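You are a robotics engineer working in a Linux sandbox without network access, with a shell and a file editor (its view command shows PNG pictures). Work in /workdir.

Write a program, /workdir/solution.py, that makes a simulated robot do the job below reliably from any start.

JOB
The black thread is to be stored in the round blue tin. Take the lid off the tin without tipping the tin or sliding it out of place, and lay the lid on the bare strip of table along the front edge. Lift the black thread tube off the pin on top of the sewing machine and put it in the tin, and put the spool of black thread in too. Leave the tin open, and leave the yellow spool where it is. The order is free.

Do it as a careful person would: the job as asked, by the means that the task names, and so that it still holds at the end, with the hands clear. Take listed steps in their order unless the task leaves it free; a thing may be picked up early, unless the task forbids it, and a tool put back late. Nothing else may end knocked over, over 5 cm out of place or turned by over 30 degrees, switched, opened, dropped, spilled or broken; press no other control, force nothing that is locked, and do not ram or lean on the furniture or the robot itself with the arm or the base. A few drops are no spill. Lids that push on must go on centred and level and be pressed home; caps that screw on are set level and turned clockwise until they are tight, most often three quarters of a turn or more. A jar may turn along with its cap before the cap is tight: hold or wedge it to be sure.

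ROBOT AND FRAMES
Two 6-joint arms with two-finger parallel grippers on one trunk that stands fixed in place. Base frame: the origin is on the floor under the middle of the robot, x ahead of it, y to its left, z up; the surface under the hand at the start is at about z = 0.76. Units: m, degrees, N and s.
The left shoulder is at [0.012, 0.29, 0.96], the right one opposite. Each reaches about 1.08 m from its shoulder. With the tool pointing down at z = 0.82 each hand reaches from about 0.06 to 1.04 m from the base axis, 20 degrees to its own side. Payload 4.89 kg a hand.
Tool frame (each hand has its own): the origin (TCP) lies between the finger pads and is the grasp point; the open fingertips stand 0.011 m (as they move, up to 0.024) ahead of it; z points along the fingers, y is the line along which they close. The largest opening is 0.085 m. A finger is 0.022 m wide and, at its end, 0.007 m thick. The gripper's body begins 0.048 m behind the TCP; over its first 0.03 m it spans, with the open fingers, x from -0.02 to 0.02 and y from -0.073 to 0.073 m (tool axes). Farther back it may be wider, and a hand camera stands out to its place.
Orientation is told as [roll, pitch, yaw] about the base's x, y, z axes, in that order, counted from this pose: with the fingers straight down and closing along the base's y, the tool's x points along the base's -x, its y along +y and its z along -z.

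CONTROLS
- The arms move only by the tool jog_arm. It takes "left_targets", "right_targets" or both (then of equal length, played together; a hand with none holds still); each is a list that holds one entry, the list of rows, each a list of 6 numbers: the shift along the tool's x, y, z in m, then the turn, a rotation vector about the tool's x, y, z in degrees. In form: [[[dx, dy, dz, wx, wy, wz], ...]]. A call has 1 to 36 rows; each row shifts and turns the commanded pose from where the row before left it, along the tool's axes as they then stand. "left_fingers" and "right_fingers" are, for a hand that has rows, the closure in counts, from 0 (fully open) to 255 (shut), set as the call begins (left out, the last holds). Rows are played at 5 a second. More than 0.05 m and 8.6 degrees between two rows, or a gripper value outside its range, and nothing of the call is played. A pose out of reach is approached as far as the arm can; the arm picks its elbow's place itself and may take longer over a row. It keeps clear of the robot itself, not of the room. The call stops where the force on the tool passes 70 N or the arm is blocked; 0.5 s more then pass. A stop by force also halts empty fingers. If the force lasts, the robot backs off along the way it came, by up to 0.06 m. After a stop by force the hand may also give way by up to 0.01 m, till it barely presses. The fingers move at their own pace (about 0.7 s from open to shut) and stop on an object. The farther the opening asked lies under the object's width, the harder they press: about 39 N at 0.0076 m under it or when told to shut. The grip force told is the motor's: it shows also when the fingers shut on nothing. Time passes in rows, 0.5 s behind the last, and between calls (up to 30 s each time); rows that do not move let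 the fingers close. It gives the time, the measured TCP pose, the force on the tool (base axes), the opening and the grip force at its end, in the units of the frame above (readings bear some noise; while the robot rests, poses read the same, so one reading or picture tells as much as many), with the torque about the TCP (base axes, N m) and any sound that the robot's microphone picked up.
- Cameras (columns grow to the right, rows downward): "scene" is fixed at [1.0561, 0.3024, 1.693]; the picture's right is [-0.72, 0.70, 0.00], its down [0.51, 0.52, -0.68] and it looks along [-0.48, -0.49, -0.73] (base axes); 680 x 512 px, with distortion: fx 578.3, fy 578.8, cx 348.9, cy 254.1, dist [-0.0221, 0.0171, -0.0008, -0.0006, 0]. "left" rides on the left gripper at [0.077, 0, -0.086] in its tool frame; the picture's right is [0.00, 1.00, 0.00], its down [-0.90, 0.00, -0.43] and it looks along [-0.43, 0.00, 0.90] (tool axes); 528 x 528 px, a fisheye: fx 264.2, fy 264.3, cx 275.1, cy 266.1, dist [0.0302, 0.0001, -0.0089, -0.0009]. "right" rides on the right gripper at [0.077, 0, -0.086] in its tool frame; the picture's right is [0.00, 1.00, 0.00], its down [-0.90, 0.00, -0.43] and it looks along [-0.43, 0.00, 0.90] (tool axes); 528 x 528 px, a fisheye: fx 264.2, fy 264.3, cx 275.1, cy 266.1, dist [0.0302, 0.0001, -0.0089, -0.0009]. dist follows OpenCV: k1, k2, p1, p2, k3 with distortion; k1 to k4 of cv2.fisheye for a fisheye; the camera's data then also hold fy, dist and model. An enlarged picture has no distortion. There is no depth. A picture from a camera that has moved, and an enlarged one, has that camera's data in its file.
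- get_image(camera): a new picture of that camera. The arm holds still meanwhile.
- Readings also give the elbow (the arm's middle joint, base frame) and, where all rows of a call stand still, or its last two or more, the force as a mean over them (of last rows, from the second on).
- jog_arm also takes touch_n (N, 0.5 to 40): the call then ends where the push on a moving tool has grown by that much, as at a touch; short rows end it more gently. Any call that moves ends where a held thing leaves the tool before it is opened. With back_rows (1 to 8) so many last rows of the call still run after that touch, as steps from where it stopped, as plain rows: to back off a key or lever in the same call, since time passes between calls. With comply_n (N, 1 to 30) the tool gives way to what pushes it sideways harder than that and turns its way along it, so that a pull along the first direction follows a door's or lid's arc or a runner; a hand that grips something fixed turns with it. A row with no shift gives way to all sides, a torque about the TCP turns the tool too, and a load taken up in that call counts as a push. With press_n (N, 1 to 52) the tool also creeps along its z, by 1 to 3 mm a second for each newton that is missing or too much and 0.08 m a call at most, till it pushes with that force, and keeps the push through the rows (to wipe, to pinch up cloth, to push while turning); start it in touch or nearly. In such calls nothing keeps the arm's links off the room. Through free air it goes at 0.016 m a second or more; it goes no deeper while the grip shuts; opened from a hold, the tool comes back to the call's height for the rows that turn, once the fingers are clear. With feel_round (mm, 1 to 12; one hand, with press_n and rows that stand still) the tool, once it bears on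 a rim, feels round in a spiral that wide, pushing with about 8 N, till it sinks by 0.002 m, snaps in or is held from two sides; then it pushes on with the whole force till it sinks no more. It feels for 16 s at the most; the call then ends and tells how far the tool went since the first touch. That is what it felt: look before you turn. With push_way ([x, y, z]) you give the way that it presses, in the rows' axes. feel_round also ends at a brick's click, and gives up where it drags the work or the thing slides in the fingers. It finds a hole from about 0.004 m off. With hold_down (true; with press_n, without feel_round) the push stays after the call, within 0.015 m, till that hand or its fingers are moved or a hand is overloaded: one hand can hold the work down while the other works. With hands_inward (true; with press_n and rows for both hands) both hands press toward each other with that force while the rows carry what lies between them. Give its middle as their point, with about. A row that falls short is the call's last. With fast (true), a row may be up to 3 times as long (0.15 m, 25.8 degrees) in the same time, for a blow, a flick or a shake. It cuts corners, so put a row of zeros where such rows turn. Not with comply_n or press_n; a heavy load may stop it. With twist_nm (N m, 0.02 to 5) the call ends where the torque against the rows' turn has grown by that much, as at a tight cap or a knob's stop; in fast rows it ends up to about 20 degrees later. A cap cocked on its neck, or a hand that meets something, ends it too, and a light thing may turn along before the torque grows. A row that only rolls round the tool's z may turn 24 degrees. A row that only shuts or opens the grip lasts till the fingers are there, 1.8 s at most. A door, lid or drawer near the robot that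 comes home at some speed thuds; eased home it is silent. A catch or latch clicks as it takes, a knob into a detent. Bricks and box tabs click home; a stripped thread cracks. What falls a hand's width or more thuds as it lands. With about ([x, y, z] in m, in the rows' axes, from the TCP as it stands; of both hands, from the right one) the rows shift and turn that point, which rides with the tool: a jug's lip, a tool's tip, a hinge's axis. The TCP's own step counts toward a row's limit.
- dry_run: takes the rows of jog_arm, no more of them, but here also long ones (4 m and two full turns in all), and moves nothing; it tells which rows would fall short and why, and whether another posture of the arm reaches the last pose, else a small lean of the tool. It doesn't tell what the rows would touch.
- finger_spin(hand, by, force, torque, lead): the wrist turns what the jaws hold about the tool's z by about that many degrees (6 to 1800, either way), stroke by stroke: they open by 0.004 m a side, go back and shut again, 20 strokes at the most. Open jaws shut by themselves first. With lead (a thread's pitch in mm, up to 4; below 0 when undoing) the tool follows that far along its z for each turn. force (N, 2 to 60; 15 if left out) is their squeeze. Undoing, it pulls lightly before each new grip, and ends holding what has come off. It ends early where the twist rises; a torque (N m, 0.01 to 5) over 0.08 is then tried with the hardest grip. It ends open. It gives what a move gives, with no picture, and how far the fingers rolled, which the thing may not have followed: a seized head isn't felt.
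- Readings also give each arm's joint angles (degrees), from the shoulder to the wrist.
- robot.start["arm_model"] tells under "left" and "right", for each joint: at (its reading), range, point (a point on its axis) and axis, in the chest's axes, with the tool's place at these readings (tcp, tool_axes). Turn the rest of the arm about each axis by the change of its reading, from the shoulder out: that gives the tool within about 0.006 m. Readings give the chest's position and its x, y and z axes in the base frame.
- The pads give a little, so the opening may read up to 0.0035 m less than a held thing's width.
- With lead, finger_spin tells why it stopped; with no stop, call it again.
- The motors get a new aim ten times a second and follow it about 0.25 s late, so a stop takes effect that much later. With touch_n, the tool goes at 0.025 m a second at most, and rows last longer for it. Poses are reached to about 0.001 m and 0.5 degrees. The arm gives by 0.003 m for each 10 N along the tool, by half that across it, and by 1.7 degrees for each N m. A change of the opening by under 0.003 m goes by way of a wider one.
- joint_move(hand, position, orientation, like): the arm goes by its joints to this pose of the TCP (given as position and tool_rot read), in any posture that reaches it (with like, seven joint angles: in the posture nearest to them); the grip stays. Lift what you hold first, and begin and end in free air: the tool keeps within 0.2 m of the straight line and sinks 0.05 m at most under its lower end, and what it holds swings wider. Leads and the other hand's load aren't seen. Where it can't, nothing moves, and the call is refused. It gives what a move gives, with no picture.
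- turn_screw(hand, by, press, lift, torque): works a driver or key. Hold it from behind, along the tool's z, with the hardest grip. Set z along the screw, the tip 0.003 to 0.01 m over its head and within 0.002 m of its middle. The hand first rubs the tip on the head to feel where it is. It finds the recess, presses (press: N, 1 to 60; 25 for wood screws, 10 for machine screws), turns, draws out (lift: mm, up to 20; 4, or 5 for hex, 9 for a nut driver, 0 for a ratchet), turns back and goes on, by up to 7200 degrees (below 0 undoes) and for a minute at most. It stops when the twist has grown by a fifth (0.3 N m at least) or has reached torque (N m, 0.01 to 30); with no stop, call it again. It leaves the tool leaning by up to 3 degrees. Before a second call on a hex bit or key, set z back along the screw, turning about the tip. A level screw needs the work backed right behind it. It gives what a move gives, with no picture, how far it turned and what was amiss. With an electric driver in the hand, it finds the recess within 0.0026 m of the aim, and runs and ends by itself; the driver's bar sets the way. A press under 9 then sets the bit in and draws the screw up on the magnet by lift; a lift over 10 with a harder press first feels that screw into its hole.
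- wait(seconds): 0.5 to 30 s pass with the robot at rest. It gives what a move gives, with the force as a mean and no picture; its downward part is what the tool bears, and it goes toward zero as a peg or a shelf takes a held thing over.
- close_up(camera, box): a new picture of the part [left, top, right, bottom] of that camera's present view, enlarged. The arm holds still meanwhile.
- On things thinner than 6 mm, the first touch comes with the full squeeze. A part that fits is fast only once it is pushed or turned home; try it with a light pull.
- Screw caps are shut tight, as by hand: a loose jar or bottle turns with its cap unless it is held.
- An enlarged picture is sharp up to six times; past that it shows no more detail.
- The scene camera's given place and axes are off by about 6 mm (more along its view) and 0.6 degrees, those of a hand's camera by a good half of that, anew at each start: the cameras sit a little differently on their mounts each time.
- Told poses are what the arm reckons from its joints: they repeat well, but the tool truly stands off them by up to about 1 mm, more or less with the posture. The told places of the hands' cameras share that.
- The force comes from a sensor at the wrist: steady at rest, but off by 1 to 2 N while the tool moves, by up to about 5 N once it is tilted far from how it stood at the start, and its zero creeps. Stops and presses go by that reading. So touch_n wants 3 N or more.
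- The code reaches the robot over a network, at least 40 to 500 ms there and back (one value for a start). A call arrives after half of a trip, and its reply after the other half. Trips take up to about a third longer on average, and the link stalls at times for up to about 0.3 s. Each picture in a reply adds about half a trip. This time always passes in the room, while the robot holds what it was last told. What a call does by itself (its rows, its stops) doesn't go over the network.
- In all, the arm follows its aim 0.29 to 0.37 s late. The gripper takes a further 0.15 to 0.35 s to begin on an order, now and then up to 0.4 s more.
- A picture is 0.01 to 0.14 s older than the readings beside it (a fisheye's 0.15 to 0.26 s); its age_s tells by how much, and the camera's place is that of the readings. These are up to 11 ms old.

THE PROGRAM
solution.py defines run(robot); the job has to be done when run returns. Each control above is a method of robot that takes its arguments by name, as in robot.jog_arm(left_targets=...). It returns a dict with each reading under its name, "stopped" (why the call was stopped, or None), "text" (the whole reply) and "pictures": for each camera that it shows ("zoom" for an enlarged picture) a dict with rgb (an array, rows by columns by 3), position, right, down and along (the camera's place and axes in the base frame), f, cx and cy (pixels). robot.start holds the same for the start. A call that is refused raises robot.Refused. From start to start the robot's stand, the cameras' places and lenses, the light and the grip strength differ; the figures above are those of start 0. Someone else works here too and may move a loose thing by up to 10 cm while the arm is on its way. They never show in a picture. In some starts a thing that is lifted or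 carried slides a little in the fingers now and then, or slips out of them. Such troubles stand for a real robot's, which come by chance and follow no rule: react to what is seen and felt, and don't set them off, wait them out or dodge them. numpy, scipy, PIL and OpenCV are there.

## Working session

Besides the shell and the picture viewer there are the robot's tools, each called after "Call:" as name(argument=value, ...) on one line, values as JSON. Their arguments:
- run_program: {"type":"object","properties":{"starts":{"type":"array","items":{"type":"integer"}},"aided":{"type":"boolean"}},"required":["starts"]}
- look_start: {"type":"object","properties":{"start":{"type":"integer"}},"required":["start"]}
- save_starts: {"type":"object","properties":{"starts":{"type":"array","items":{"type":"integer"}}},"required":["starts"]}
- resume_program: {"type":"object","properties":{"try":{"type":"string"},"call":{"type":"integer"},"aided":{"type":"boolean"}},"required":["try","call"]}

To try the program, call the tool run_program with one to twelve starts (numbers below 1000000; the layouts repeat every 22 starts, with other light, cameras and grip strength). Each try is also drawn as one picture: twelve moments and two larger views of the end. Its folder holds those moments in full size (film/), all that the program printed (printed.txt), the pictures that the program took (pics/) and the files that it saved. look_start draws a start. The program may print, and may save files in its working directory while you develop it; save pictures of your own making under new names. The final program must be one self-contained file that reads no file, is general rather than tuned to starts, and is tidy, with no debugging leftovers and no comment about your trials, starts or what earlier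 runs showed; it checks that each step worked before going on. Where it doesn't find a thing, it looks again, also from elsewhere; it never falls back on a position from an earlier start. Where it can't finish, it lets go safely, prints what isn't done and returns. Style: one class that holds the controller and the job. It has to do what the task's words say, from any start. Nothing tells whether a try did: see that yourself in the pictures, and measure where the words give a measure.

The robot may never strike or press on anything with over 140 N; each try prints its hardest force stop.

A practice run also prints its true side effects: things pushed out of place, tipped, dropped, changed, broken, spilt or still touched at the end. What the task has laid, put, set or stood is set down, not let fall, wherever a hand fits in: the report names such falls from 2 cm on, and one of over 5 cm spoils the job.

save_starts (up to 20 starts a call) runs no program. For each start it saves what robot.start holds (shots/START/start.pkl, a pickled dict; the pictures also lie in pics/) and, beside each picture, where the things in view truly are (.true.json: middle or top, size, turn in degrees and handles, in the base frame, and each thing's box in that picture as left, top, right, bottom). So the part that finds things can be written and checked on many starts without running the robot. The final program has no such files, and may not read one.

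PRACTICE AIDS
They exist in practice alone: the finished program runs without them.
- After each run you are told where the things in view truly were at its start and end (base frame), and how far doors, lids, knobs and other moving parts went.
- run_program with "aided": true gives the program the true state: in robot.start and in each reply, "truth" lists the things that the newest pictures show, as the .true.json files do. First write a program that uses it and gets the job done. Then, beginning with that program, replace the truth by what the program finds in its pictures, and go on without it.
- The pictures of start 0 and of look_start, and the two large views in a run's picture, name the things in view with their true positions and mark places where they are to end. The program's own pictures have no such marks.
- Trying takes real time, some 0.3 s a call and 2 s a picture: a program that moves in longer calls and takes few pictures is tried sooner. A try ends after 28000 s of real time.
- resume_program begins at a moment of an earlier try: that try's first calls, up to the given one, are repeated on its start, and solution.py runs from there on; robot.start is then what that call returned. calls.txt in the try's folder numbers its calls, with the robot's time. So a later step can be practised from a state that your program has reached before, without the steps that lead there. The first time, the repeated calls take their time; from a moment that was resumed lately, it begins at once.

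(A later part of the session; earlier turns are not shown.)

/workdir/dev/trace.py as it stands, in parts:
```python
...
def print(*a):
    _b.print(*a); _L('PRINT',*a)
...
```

Call:
run_program(starts=[500,501,502,503,504,505,506,507,508,509,510,511])

```text
start 500: the program ran to its end; ended at 242 s after 101 calls; force stops 0; side effects: none; picture: runs/019_start500/film.png
truly, at the start (base frame, m): trimmings tin middle [0.455, -0.14, 0.802], turned -90.0 degrees; thread tube middle [0.889, -0.118, 0.965], turned -90.0 degrees; thread spool middle [0.475, 0.11, 0.781], turned -90.0 degrees; lid middle [0.455, -0.14, 0.848], turned -90.0 degrees; thread spool middle [0.435, 0.23, 0.781], turned -90.0 degrees
truly, at the end (base frame, m): trimmings tin middle [0.455, -0.14, 0.802], turned -90.0 degrees; thread tube middle [0.455, -0.171, 0.77], turned 180.0 degrees; thread spool middle [0.455, -0.105, 0.785], turned -10.0 degrees; lid middle [0.454, -0.406, 0.777], turned -90.0 degrees; pink cloth scrap middle [0.642, -0.358, 0.761], its own corners [[0.588, -0.425, 0.76], [0.69, -0.432, 0.765], [0.697, -0.292, 0.761], [0.597, -0.285, 0.761]], 100% lying open; stitch length lever middle [0.845, -0.253, 0.878], slid to 0.008 (shut 0.0, open 0.045)
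truly, parts that move: stitch length lever slides from 0 (shut) to 45 (open) mm: 8 at the start, 8 to 8 on the way, 8 at the end; hand wheel turns from 0 (shut) to 360 (open) degrees: 0 at the start, 0 to 0 on the way, 0 at the end; motor pedal turns from 0 (shut) to 12 (open) degrees: -0 at the start, -0 to -0 on the way, -0 at the end; winder spindle turns from 0 (shut) to 360 (open) degrees: 0 at the start, 0 to 0 on the way, 0 at the end; bobbin winder latch slides from 0 (shut) to 8 (open) mm: 0 at the start, 0 to 0 on the way, 0 at the end; winder tyre turns from 0 (shut) to 360 (open) degrees: 0 at the start, 0 to 0 on the way, 0 at the end; foot pressure knob turns from 0 (shut) to 300 (open) degrees: 0 at the start, 0 to 0 on the way, 0 at the end; thread tension dial turns from 0 (shut) to 240 (open) degrees: 120 at the start, 120 to 120 on the way, 120 at the end
Done: the lid is set down on the front strip.
Done: the thread tube is set down in the tin.
Done: the black spool is set down in the tin.

start 501: the program ran to its end; ended at 220 s after 105 calls; force stops 0; side effects: none; picture: runs/019_start501/film.png
truly, at the start (base frame, m): trimmings tin middle [0.505, -0.14, 0.802], turned -90.0 degrees; thread tube middle [0.939, -0.118, 0.965], turned -90.0 degrees; thread spool middle [0.525, 0.11, 0.781], turned -90.0 degrees; lid middle [0.505, -0.14, 0.848], turned -90.0 degrees; pink cloth scrap middle [0.692, -0.358, 0.761], its own corners [[0.638, -0.426, 0.76], [0.739, -0.432, 0.765], [0.747, -0.293, 0.761], [0.647, -0.285, 0.761]], 100% lying open; blue denim patch middle [0.687, -0.495, 0.762], its own corners [[0.64, -0.553, 0.761], [0.724, -0.553, 0.763], [0.732, -0.438, 0.761], [0.649, -0.439, 0.762]], 100%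 lying open; hand wheel middle [0.938, -0.327, 0.91], turned to 0.0 degrees (shut 0.0, open 360.0); stitch length lever middle [0.895, -0.254, 0.878], slid to 0.008 (shut 0.0, open 0.045); motor pedal middle [0.814, -0.48, 0.796], turned to -0.0 degrees (shut 0.0, open 12.0)
truly, at the end (base frame, m): trimmings tin middle [0.504, -0.14, 0.802], turned -90.0 degrees; thread tube middle [0.503, -0.172, 0.77], turned 180.0 degrees; thread spool middle [0.505, -0.105, 0.785], turned 0.0 degrees; lid middle [0.501, -0.408, 0.777], turned -90.0 degrees; pink cloth scrap middle [0.692, -0.358, 0.761], its own corners [[0.638, -0.426, 0.76], [0.739, -0.432, 0.765], [0.747, -0.293, 0.761], [0.647, -0.285, 0.761]], 100% lying open; stitch length lever middle [0.895, -0.254, 0.878], slid to 0.008 (shut 0.0, open 0.045)
truly, parts that move: hand wheel turns from 0 (shut) to 360 (open) degrees: 0 at the start, 0 to 0 on the way, 0 at the end; stitch length lever slides from 0 (shut) to 45 (open) mm: 8 at the start, 8 to 8 on the way, 8 at the end; motor pedal turns from 0 (shut) to 12 (open) degrees: -0 at the start, -0 to -0 on the way, -0 at the end; winder spindle turns from 0 (shut) to 360 (open) degrees: 0 at the start, 0 to 0 on the way, 0 at the end; bobbin winder latch slides from 0 (shut) to 8 (open) mm: 0 at the start, 0 to 0 on the way, 0 at the end; foot pressure knob turns from 0 (shut) to 300 (open) degrees: 0 at the start, 0 to 0 on the way, 0 at the end; thread tension dial turns from 0 (shut) to 240 (open) degrees: 120 at the start, 120 to 120 on the way, 120 at the end; needle bar slides from -2 (shut) to 32 (open) mm: -0.2 at the start, -0.2 to -0.2 on the way, -0.2 at the end
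Done: the lid is set down on the front strip.
Done: the thread tube is set down in the tin.
Done: the black spool is set down in the tin.

start 502: the program ran to its end; ended at 222 s after 111 calls; force stops 0; side effects: none; picture: runs/019_start502/film.png
truly, at the start (base frame, m): trimmings tin middle [0.455, -0.14, 0.802], turned -90.0 degrees; thread tube middle [0.889, -0.118, 0.965], turned -90.0 degrees; thread spool middle [0.475, 0.11, 0.781], turned -90.0 degrees; stitch length lever middle [0.845, -0.254, 0.878], slid to 0.008 (shut 0.0, open 0.045); hand wheel middle [0.888, -0.327, 0.91], turned to 0.0 degrees (shut 0.0, open 360.0); lid middle [0.455, -0.14, 0.848], turned -90.0 degrees; thread spool middle [0.435, 0.23, 0.781], turned -90.0 degrees; pink cloth scrap middle [0.642, -0.358, 0.761], its own corners [[0.588, -0.426, 0.76], [0.689, -0.432, 0.765], [0.697, -0.293, 0.761], [0.597, -0.285, 0.761]], 100% lying open; winder spindle middle [0.937, -0.259, 0.942], turned to 0.0 degrees (shut 0.0, open 360.0); bobbin winder latch middle [0.937, -0.251, 0.938], slid to 0.0 (shut 0.0, open 0.008); winder tyre middle [0.943, -0.309, 0.922], turned to 0.0 degrees (shut 0.0, open 360.0); motor pedal middle [0.764, -0.48, 0.796], turned to -0.0 degrees (shut 0.0, open 12.0); blue denim patch middle [0.637, -0.495, 0.762], its own corners [[0.59, -0.553, 0.761], [0.674, -0.553, 0.763], [0.682, -0.438, 0.761], [0.599, -0.439, 0.762]], 100% lying open
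truly, at the end (base frame, m): trimmings tin middle [0.455, -0.141, 0.802], turned -90.0 degrees; thread tube middle [0.455, -0.173, 0.77], turned 179.0 degrees; thread spool middle [0.455, -0.105, 0.785], turned 0.0 degrees; lid middle [0.454, -0.405, 0.777], turned -90.0 degrees; pink cloth scrap middle [0.642, -0.358, 0.761], its own corners [[0.588, -0.426, 0.76], [0.689, -0.432, 0.765], [0.697, -0.293, 0.761], [0.597, -0.285, 0.761]], 100% lying open; stitch length lever middle [0.845, -0.254, 0.878], slid to 0.008 (shut 0.0, open 0.045)
truly, parts that move: stitch length lever slides from 0 (shut) to 45 (open) mm: 8 at the start, 8 to 8 on the way, 8 at the end; hand wheel turns from 0 (shut) to 360 (open) degrees: 0 at the start, 0 to 0 on the way, 0 at the end; winder spindle turns from 0 (shut) to 360 (open) degrees: 0 at the start, 0 to 0 on the way, 0 at the end; bobbin winder latch slides from 0 (shut) to 8 (open) mm: 0 at the start, 0 to 0 on the way, 0 at the end; winder tyre turns from 0 (shut) to 360 (open) degrees: 0 at the start, 0 to 0 on the way, 0 at the end; motor pedal turns from 0 (shut) to 12 (open) degrees: -0 at the start, -0 to -0 on the way, -0 at the end; foot pressure knob turns from 0 (shut) to 300 (open) degrees: 0 at the start, 0 to 0 on the way, 0 at the end; thread take-up lever slides from -8 (shut) to 20 (open) mm: -0.2 at the start, -0.2 to -0.2 on the way, -0.2 at the end
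Done: the lid is set down on the front strip.
Done: the thread tube is set down in the tin.
Done: the black spool is set down in the tin.

start 503: the program ran to its end; ended at 238 s after 103 calls; force stops 0; side effects: none; picture: runs/019_start503/film.png
truly, at the start (base frame, m): trimmings tin middle [0.505, -0.14, 0.802], turned -90.0 degrees; thread tube middle [0.939, -0.118, 0.965], turned -90.0 degrees; thread spool middle [0.525, 0.11, 0.781], turned -90.0 degrees; lid middle [0.505, -0.14, 0.848], turned -90.0 degrees
truly, at the end (base frame, m): trimmings tin middle [0.505, -0.14, 0.802], turned -90.0 degrees; thread tube middle [0.505, -0.172, 0.77], turned 178.0 degrees; thread spool middle [0.506, -0.104, 0.785], turned 0.0 degrees; lid middle [0.506, -0.407, 0.777], turned -90.0 degrees; pink cloth scrap middle [0.692, -0.358, 0.761], its own corners [[0.638, -0.426, 0.76], [0.739, -0.432, 0.765], [0.747, -0.293, 0.761], [0.647, -0.285, 0.761]], 100% lying open; stitch length lever middle [0.895, -0.254, 0.878], slid to 0.008 (shut 0.0, open 0.045)
truly, parts that move: stitch length lever slides from 0 (shut) to 45 (open) mm: 8 at the start, 8 to 8 on the way, 8 at the end; motor pedal turns from 0 (shut) to 12 (open) degrees: -0 at the start, -0 to -0 on the way, -0 at the end; hand wheel turns from 0 (shut) to 360 (open) degrees: 0 at the start, 0 to 0 on the way, 0 at the end; winder spindle turns from 0 (shut) to 360 (open) degrees: 0 at the start, 0 to 0 on the way, 0 at the end; bobbin winder latch slides from 0 (shut) to 8 (open) mm: 0 at the start, 0 to 0 on the way, 0 at the end; winder tyre turns from 0 (shut) to 360 (open) degrees: 0 at the start, 0 to 0 on the way, 0 at the end; foot pressure knob turns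 from 0 (shut) to 300 (open) degrees: 0 at the start, 0 to 0 on the way, 0 at the end; thread tension dial turns from 0 (shut) to 240 (open) degrees: 120 at the start, 120 to 120 on the way, 120 at the end
Done: the lid is set down on the front strip.
Done: the thread tube is set down in the tin.
Done: the black spool is set down in the tin.

start 504: the program ran to its end; ended at 281 s after 128 calls; force stops 0; side effects: none; picture: runs/019_start504/film.png
truly, at the start (base frame, m): trimmings tin middle [0.505, -0.14, 0.802], turned -90.0 degrees; thread tube middle [0.939, -0.118, 0.965], turned -90.0 degrees; thread spool middle [0.525, 0.11, 0.781], turned -90.0 degrees
truly, at the end (base frame, m): trimmings tin middle [0.505, -0.14, 0.802], turned -90.0 degrees; thread tube middle [0.504, -0.171, 0.77], turned 180.0 degrees; thread spool middle [0.505, -0.104, 0.778], turned 0.0 degrees; lid middle [0.503, -0.402, 0.777], turned -89.0 degrees; pink cloth scrap middle [0.692, -0.358, 0.761], its own corners [[0.638, -0.425, 0.76], [0.74, -0.432, 0.765], [0.747, -0.292, 0.761], [0.647, -0.285, 0.761]], 100% lying open; stitch length lever middle [0.895, -0.253, 0.878], slid to 0.008 (shut 0.0, open 0.045)
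truly, parts that move: stitch length lever slides from 0 (shut) to 45 (open) mm: 8 at the start, 8 to 8 on the way, 8 at the end; motor pedal turns from 0 (shut) to 12 (open) degrees: -0 at the start, -0 to -0 on the way, -0 at the end; hand wheel turns from 0 (shut) to 360 (open) degrees: 0 at the start, 0 to 0 on the way, 0 at the end; thread take-up lever slides from -8 (shut) to 20 (open) mm: -0.2 at the start, -0.2 to -0.2 on the way, -0.2 at the end; foot pressure knob turns from 0 (shut) to 300 (open) degrees: 0 at the start, 0 to 0 on the way, 0 at the end; thread tension dial turns from 0 (shut) to 240 (open) degrees: 120 at the start, 120 to 120 on the way, 120 at the end; needle bar slides from -2 (shut) to 32 (open) mm: -0.2 at the start, -0.2 to -0.2 on the way, -0.2 at the end; bobbin winder latch slides from 0 (shut) to 8 (open) mm: 0 at the start, 0 to 0 on the way, 0 at the end
Trouble: the black spool slipped out of the fingers.
Done: the lid is set down on the front strip.
Done: the thread tube is set down in the tin.
Done: the black spool is set down in the tin.

start 505: the program ran to its end; ended at 310 s after 130 calls; force stops 0; side effects: none; picture: runs/019_start505/film.png
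truly, at the start (base frame, m): trimmings tin middle [0.505, -0.14, 0.802], turned -90.0 degrees; thread tube middle [0.939, -0.118, 0.965], turned -90.0 degrees; thread spool middle [0.525, 0.11, 0.781], turned -90.0 degrees; lid middle [0.505, -0.14, 0.848], turned -90.0 degrees; thread spool middle [0.485, 0.23, 0.781], turned -90.0 degrees
truly, at the end (base frame, m): trimmings tin middle [0.505, -0.14, 0.802], turned -90.0 degrees; thread tube middle [0.506, -0.174, 0.77], turned -180.0 degrees; thread spool middle [0.505, -0.104, 0.778], turned 0.0 degrees; lid middle [0.5, -0.411, 0.777], turned -90.0 degrees; pink cloth scrap middle [0.692, -0.358, 0.761], its own corners [[0.638, -0.425, 0.76], [0.74, -0.432, 0.765], [0.747, -0.292, 0.761], [0.647, -0.285, 0.761]], 100% lying open
truly, parts that move: stitch length lever slides from 0 (shut) to 45 (open) mm: 8 at the start, 8 to 8 on the way, 8 at the end; motor pedal turns from 0 (shut) to 12 (open) degrees: -0 at the start, -0 to -0 on the way, -0 at the end; hand wheel turns from 0 (shut) to 360 (open) degrees: 0 at the start, 0 to 0 on the way, 0 at the end; winder spindle turns from 0 (shut) to 360 (open) degrees: 0 at the start, 0 to 0 on the way, 0 at the end; bobbin winder latch slides from 0 (shut) to 8 (open) mm: 0 at the start, 0 to 0 on the way, 0 at the end; thread take-up lever slides from -8 (shut) to 20 (open) mm: -0.2 at the start, -0.2 to -0.2 on the way, -0.2 at the end; foot pressure knob turns from 0 (shut) to 300 (open) degrees: 0 at the start, 0 to 0 on the way, 0 at the end; thread tension dial turns from 0 (shut) to 240 (open) degrees: 120 at the start, 120 to 120 on the way, 120 at the end
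Trouble: the black spool slipped out of the fingers.
Done: the lid is set down on the front strip.
Done: the thread tube is set down in the tin.
Done: the black spool is set down in the tin.

start 506: the program ran to its end; ended at 215 s after 100 calls; force stops 0; side effects: spool black was dropped, not set down; thread spool was let fall 10 cm into its place; picture: runs/019_start506/film.png
truly, at the start (base frame, m): trimmings tin middle [0.555, -0.14, 0.802], turned -90.0 degrees; thread tube middle [0.989, -0.118, 0.965], turned -90.0 degrees; thread spool middle [0.575, 0.11, 0.781], turned -90.0 degrees; lid middle [0.555, -0.14, 0.848], turned -90.0 degrees
truly, at the end (base frame, m): trimmings tin middle [0.555, -0.141, 0.802], turned -90.0 degrees; thread tube middle [0.556, -0.175, 0.77], turned -179.0 degrees; thread spool middle [0.503, -0.108, 0.778], turned 92.0 degrees; lid middle [0.553, -0.409, 0.777], turned -89.0 degrees; pink cloth scrap middle [0.742, -0.358, 0.761], its own corners [[0.688, -0.426, 0.76], [0.789, -0.432, 0.765], [0.797, -0.293, 0.761], [0.697, -0.285, 0.761]], 100% lying open; stitch length lever middle [0.945, -0.254, 0.878], slid to 0.008 (shut 0.0, open 0.045)
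truly, parts that move: stitch length lever slides from 0 (shut) to 45 (open) mm: 8 at the start, 8 to 8 on the way, 8 at the end; hand wheel turns from 0 (shut) to 360 (open) degrees: 0 at the start, 0 to 0 on the way, 0 at the end; motor pedal turns from 0 (shut) to 12 (open) degrees: -0 at the start, -0 to -0 on the way, -0 at the end; foot pressure knob turns from 0 (shut) to 300 (open) degrees: 0 at the start, 0 to 0 on the way, 0 at the end; thread tension dial turns from 0 (shut) to 240 (open) degrees: 120 at the start, 120 to 120 on the way, 120 at the end; needle bar slides from -2 (shut) to 32 (open) mm: -0.2 at the start, -0.2 to -0.2 on the way, -0.2 at the end; thread take-up lever slides from -8 (shut) to 20 (open) mm: -0.2 at the start, -0.2 to -0.2 on the way, -0.2 at the end; bobbin winder latch slides from 0 (shut) to 8 (open) mm: 0 at the start, 0 to 0 on the way, 0 at the end
Trouble: the black spool slipped out of the fingers.
Done: the lid is set down on the front strip.
Done: the thread tube is set down in the tin.
Not as asked: the black spool is in the tin, but it fell there.

start 507: the program ran to its end; ended at 242 s after 103 calls; force stops 0; side effects: none; picture: runs/019_start507/film.png
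truly, at the start (base frame, m): trimmings tin middle [0.455, -0.14, 0.802], turned -90.0 degrees; thread tube middle [0.889, -0.118, 0.965], turned -90.0 degrees; thread spool middle [0.475, 0.11, 0.781], turned -90.0 degrees; lid middle [0.455, -0.14, 0.848], turned -90.0 degrees
truly, at the end (base frame, m): trimmings tin middle [0.455, -0.139, 0.802], turned -90.0 degrees; thread tube middle [0.458, -0.171, 0.77], turned -180.0 degrees; thread spool middle [0.455, -0.105, 0.785], turned 0.0 degrees; lid middle [0.453, -0.407, 0.777], turned -90.0 degrees; pink cloth scrap middle [0.642, -0.358, 0.761], its own corners [[0.588, -0.425, 0.76], [0.69, -0.432, 0.765], [0.697, -0.292, 0.761], [0.597, -0.285, 0.761]], 100% lying open; stitch length lever middle [0.845, -0.253, 0.878], slid to 0.008 (shut 0.0, open 0.045)
truly, parts that move: motor pedal turns from 0 (shut) to 12 (open) degrees: -0 at the start, -0 to -0 on the way, -0 at the end; stitch length lever slides from 0 (shut) to 45 (open) mm: 8 at the start, 8 to 8 on the way, 8 at the end; hand wheel turns from 0 (shut) to 360 (open) degrees: 0 at the start, 0 to 0 on the way, 0 at the end; winder spindle turns from 0 (shut) to 360 (open) degrees: 0 at the start, 0 to 0 on the way, 0 at the end; bobbin winder latch slides from 0 (shut) to 8 (open) mm: 0 at the start, 0 to 0 on the way, 0 at the end; foot pressure knob turns from 0 (shut) to 300 (open) degrees: 0 at the start, 0 to 0 on the way, 0 at the end; thread tension dial turns from 0 (shut) to 240 (open) degrees: 120 at the start, 120 to 120 on the way, 120 at the end; needle bar slides from -2 (shut) to 32 (open) mm: -0.2 at the start, -0.2 to -0.2 on the way, -0.2 at the end
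Done: the lid is set down on the front strip.
Done: the thread tube is set down in the tin.
Done: the black spool is set down in the tin.

start 508: the program ran to its end; ended at 211 s after 103 calls; force stops 0; side effects: none; picture: runs/019_start508/film.png
truly, at the start (base frame, m): trimmings tin middle [0.505, -0.14, 0.802], turned -90.0 degrees; thread tube middle [0.939, -0.118, 0.965], turned -90.0 degrees; thread spool middle [0.525, 0.11, 0.781], turned -90.0 degrees; pink cloth scrap middle [0.692, -0.358, 0.761], its own corners [[0.638, -0.426, 0.76], [0.739, -0.432, 0.765], [0.747, -0.293, 0.761], [0.647, -0.285, 0.761]], 100% lying open; blue denim patch middle [0.687, -0.495, 0.762], its own corners [[0.64, -0.553, 0.761], [0.724, -0.553, 0.763], [0.732, -0.438, 0.761], [0.649, -0.439, 0.762]], 100% lying open; hand wheel middle [0.938, -0.327, 0.91], turned to 0.0 degrees (shut 0.0, open 360.0); lid middle [0.505, -0.14, 0.848], turned -90.0 degrees; motor pedal middle [0.814, -0.48, 0.796], turned to -0.0 degrees (shut 0.0, open 12.0); stitch length lever middle [0.895, -0.254, 0.878], slid to 0.008 (shut 0.0, open 0.045); thread spool middle [0.485, 0.23, 0.781], turned -90.0 degrees; foot control middle [0.81, -0.48, 0.771], turned -90.0 degrees; empty bobbin middle [0.702, -0.596, 0.77], turned -90.0 degrees
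truly, at the end (base frame, m): trimmings tin middle [0.505, -0.139, 0.802], turned -90.0 degrees; thread tube middle [0.506, -0.172, 0.77], turned 179.0 degrees; thread spool middle [0.507, -0.105, 0.785], turned 0.0 degrees; lid middle [0.502, -0.403, 0.777], turned -90.0 degrees; pink cloth scrap middle [0.692, -0.358, 0.761], its own corners [[0.638, -0.426, 0.76], [0.739, -0.432, 0.765], [0.747, -0.293, 0.761], [0.647, -0.285, 0.761]], 100% lying open; stitch length lever middle [0.895, -0.254, 0.878], slid to 0.008 (shut 0.0, open 0.045)
truly, parts that move: hand wheel turns from 0 (shut) to 360 (open) degrees: 0 at the start, 0 to 0 on the way, 0 at the end; motor pedal turns from 0 (shut) to 12 (open) degrees: -0 at the start, -0 to -0 on the way, -0 at the end; stitch length lever slides from 0 (shut) to 45 (open) mm: 8 at the start, 8 to 8 on the way, 8 at the end; winder tyre turns from 0 (shut) to 360 (open) degrees: 0 at the start, 0 to 0 on the way, 0 at the end; winder spindle turns from 0 (shut) to 360 (open) degrees: 0 at the start, 0 to 0 on the way, 0 at the end; bobbin winder latch slides from 0 (shut) to 8 (open) mm: 0 at the start, 0 to 0 on the way, 0 at the end; thread take-up lever slides from -8 (shut) to 20 (open) mm: -0.2 at the start, -0.2 to -0.2 on the way, -0.2 at the end; foot pressure knob turns from 0 (shut) to 300 (open) degrees: 0 at the start, 0 to 0 on the way, 0 at the end
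Done: the lid is set down on the front strip.
Done: the thread tube is set down in the tin.
Done: the black spool is set down in the tin.

start 509: the program ran to its end; ended at 246 s after 103 calls; force stops 0; side effects: none; picture: runs/019_start509/film.png
truly, at the start (base frame, m): trimmings tin middle [0.555, -0.14, 0.802], turned -90.0 degrees; thread tube middle [0.989, -0.118, 0.965], turned -90.0 degrees; thread spool middle [0.575, 0.11, 0.781], turned -90.0 degrees; lid middle [0.555, -0.14, 0.848], turned -90.0 degrees
truly, at the end (base frame, m): trimmings tin middle [0.555, -0.14, 0.802], turned -90.0 degrees; thread tube middle [0.558, -0.174, 0.77], turned 180.0 degrees; thread spool middle [0.556, -0.105, 0.785], turned 0.0 degrees; lid middle [0.555, -0.409, 0.777], turned -90.0 degrees; pink cloth scrap middle [0.742, -0.358, 0.761], its own corners [[0.688, -0.426, 0.76], [0.789, -0.432, 0.765], [0.797, -0.293, 0.761], [0.697, -0.285, 0.761]], 100% lying open; stitch length lever middle [0.945, -0.254, 0.878], slid to 0.008 (shut 0.0, open 0.045)
truly, parts that move: stitch length lever slides from 0 (shut) to 45 (open) mm: 8 at the start, 8 to 8 on the way, 8 at the end; hand wheel turns from 0 (shut) to 360 (open) degrees: 0 at the start, 0 to 0 on the way, 0 at the end; motor pedal turns from 0 (shut) to 12 (open) degrees: -0 at the start, -0 to -0 on the way, -0 at the end; foot pressure knob turns from 0 (shut) to 300 (open) degrees: 0 at the start, 0 to 0 on the way, 0 at the end; thread tension dial turns from 0 (shut) to 240 (open) degrees: 120 at the start, 120 to 120 on the way, 120 at the end; needle bar slides from -2 (shut) to 32 (open) mm: -0.2 at the start, -0.2 to -0.2 on the way, -0.2 at the end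; thread take-up lever slides from -8 (shut) to 20 (open) mm: -0.2 at the start, -0.2 to -0.2 on the way, -0.2 at the end; bobbin winder latch slides from 0 (shut) to 8 (open) mm: 0 at the start, 0 to 0 on the way, 0 at the end
Done: the lid is set down on the front strip.
Done: the thread tube is set down in the tin.
Done: the black spool is set down in the tin.

start 510: the program ran to its end; ended at 222 s after 105 calls; force stops 0; side effects: none; picture: runs/019_start510/film.png
truly, at the start (base frame, m): trimmings tin middle [0.455, -0.14, 0.802], turned -90.0 degrees; thread tube middle [0.889, -0.118, 0.965], turned -90.0 degrees; thread spool middle [0.475, 0.11, 0.781], turned -90.0 degrees; thread spool middle [0.435, 0.23, 0.781], turned -90.0 degrees; lid middle [0.455, -0.14, 0.848], turned -90.0 degrees
truly, at the end (base frame, m): trimmings tin middle [0.455, -0.141, 0.802], turned -90.0 degrees; thread tube middle [0.455, -0.175, 0.77], turned 180.0 degrees; thread spool middle [0.458, -0.109, 0.785], turned 10.0 degrees; lid middle [0.454, -0.406, 0.777], turned -91.0 degrees; pink cloth scrap middle [0.642, -0.358, 0.761], its own corners [[0.588, -0.426, 0.76], [0.689, -0.432, 0.765], [0.697, -0.293, 0.761], [0.597, -0.285, 0.761]], 100% lying open; stitch length lever middle [0.845, -0.254, 0.878], slid to 0.008 (shut 0.0, open 0.045)
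truly, parts that move: stitch length lever slides from 0 (shut) to 45 (open) mm: 8 at the start, 8 to 8 on the way, 8 at the end; hand wheel turns from 0 (shut) to 360 (open) degrees: 0 at the start, 0 to 0 on the way, 0 at the end; motor pedal turns from 0 (shut) to 12 (open) degrees: -0 at the start, -0 to -0 on the way, -0 at the end; winder spindle turns from 0 (shut) to 360 (open) degrees: 0 at the start, 0 to 0 on the way, 0 at the end; bobbin winder latch slides from 0 (shut) to 8 (open) mm: 0 at the start, 0 to 0 on the way, 0 at the end; foot pressure knob turns from 0 (shut) to 300 (open) degrees: 0 at the start, 0 to 0 on the way, 0 at the end; thread tension dial turns from 0 (shut) to 240 (open) degrees: 120 at the start, 120 to 120 on the way, 120 at the end; needle bar slides from -2 (shut) to 32 (open) mm: -0.2 at the start, -0.2 to -0.2 on the way, -0.2 at the end
Done: the lid is set down on the front strip.
Done: the thread tube is set down in the tin.
Done: the black spool is set down in the tin.

start 511: the program ran to its end; ended at 199 s after 105 calls; force stops 0; side effects: none; picture: runs/019_start511/film.png
truly, at the start (base frame, m): trimmings tin middle [0.505, -0.14, 0.802], turned -90.0 degrees; thread tube middle [0.939, -0.118, 0.965], turned -90.0 degrees; thread spool middle [0.525, 0.11, 0.781], turned -90.0 degrees
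truly, at the end (base frame, m): trimmings tin middle [0.505, -0.14, 0.802], turned -90.0 degrees; thread tube middle [0.504, -0.172, 0.77], turned -180.0 degrees; thread spool middle [0.506, -0.105, 0.785], turned 1.0 degrees; lid middle [0.505, -0.405, 0.777], turned -90.0 degrees; pink cloth scrap middle [0.692, -0.358, 0.761], its own corners [[0.638, -0.425, 0.76], [0.74, -0.432, 0.765], [0.747, -0.292, 0.761], [0.647, -0.285, 0.761]], 100% lying open; stitch length lever middle [0.895, -0.253, 0.878], slid to 0.008 (shut 0.0, open 0.045)
truly, parts that move: motor pedal turns from 0 (shut) to 12 (open) degrees: -0 at the start, -0 to -0 on the way, -0 at the end; stitch length lever slides from 0 (shut) to 45 (open) mm: 8 at the start, 8 to 8 on the way, 8 at the end; hand wheel turns from 0 (shut) to 360 (open) degrees: 0 at the start, 0 to 0 on the way, 0 at the end; thread take-up lever slides from -8 (shut) to 20 (open) mm: -0.2 at the start, -0.2 to -0.2 on the way, -0.2 at the end; foot pressure knob turns from 0 (shut) to 300 (open) degrees: 0 at the start, 0 to 0 on the way, 0 at the end; thread tension dial turns from 0 (shut) to 240 (open) degrees: 120 at the start, 120 to 120 on the way, 120 at the end; needle bar slides from -2 (shut) to 32 (open) mm: -0.2 at the start, -0.2 to -0.2 on the way, -0.2 at the end; bobbin winder latch slides from 0 (shut) to 8 (open) mm: 0 at the start, 0 to 0 on the way, 0 at the end
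Done: the lid is set down on the front strip.
Done: the thread tube is set down in the tin.
Done: the black spool is set down in the tin.
```

View /workdir/runs/019_start506/film.png

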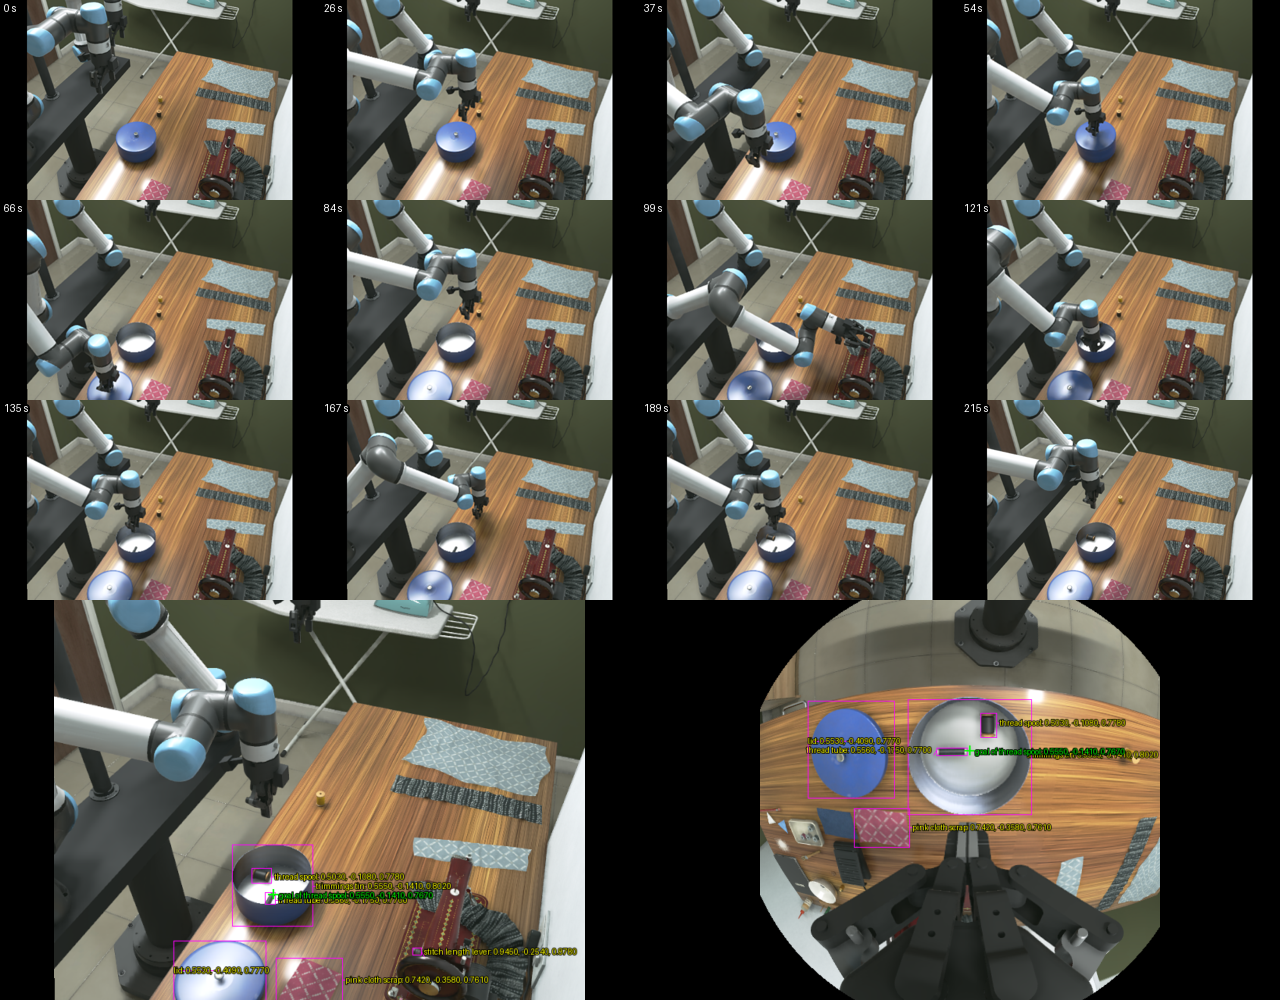

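View /workdir/runs/019_start505/film.png

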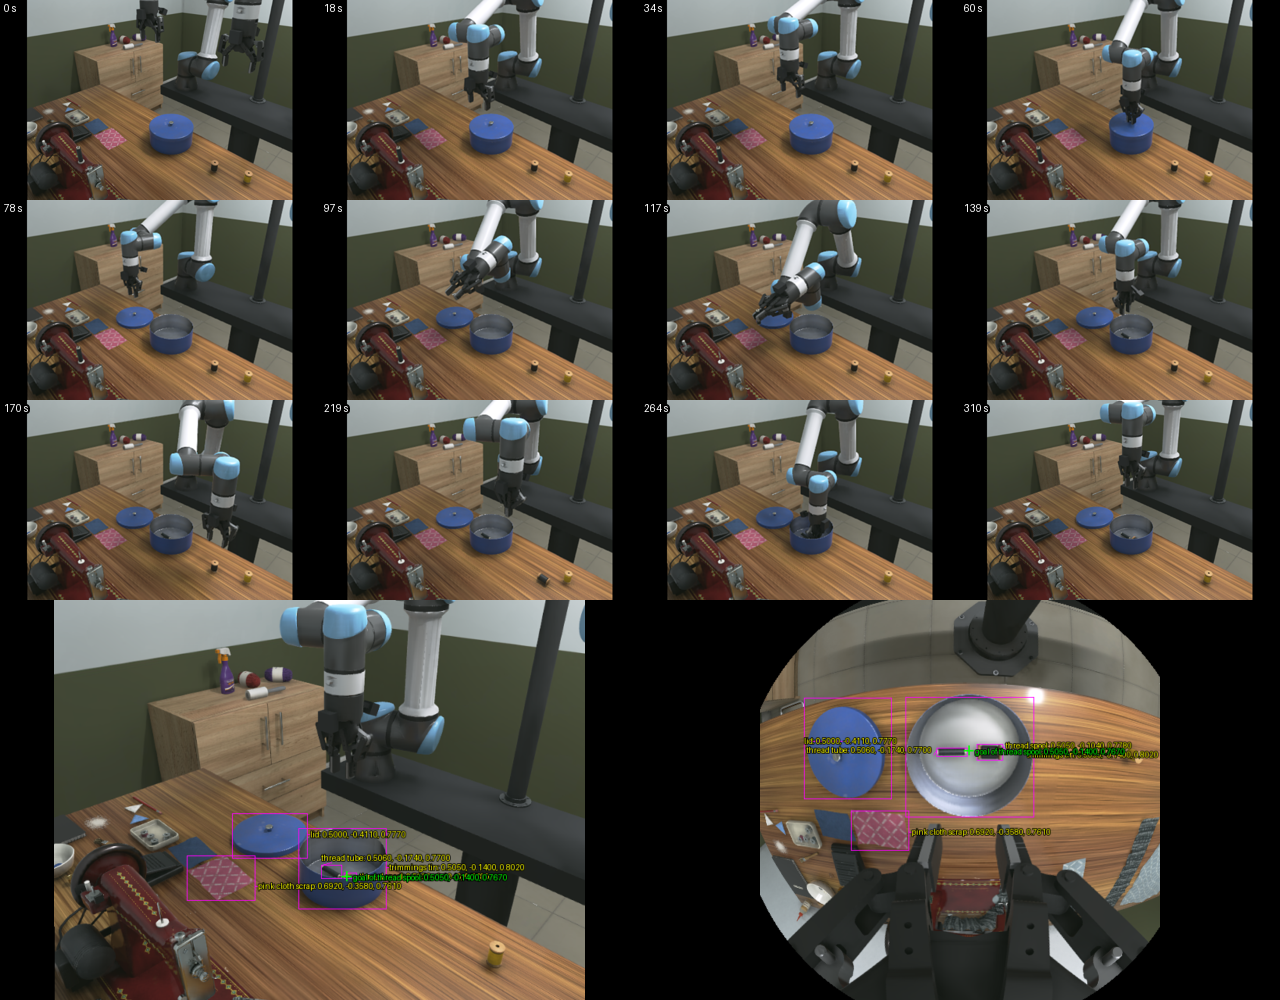

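```bash
cd /workdir && sed -n '72,86p' runs/019_start506/calls.txt; python - <<'E'
from PIL import Image
import glob
fs=sorted(glob.glob('runs/019_start506/pics/*_right.png'))
print([f.split('/')[-1][:3] for f in fs])
sel=[f for f in fs if 88<=int(f.split('/')[-1][:3])<=112][:3]
im=Image.new('RGB',(528*3,528))
for i,f in enumerate(sel): im.paste(Image.open(f),(i*528,0))
im.save('/tmp/m506.png'); print(sel)
E
cmp solution.py dev/main.py && cmp solution.py runs/019_start511/solution.py && echo same
```

```text
72 159.5 s jog_arm
73 159.7 s get_image
74 161.2 s jog_arm
75 162.6 s jog_arm
76 166.8 s jog_arm
77 169.3 s jog_arm
78 172.7 s jog_arm
79 177.4 s jog_arm
80 179.1 s jog_arm
81 181.4 s jog_arm
82 186.4 s jog_arm
83 186.7 s get_image
84 189.3 s jog_arm
85 189.6 s get_image
86 193.4 s jog_arm
['000', '004', '006', '009', '011', '014', '016', '019', '021', '027', '047', '049', '052', '055', '057', '060', '071', '079', '082', '084', '086', '089', '095', '107', '110', '112', '114', '116', '119', '121', '123', '125']
['runs/019_start506/pics/089_right.png', 'runs/019_start506/pics/095_right.png', 'runs/019_start506/pics/107_right.png']
same
```

View /tmp/m506.png

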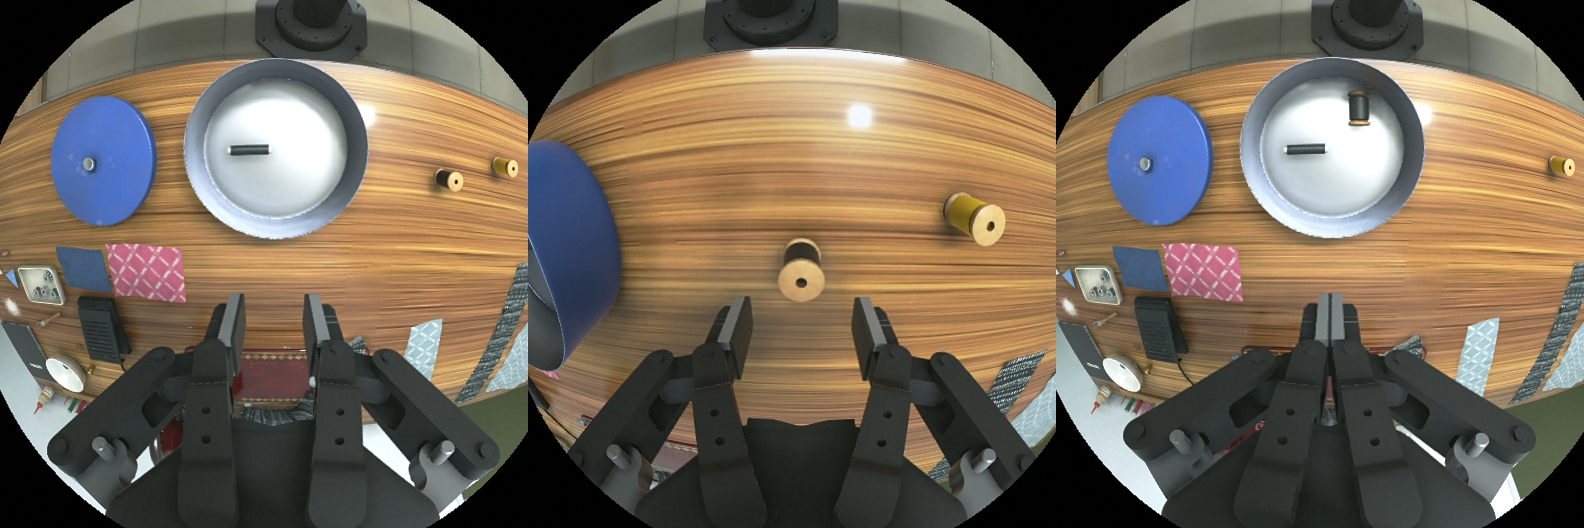

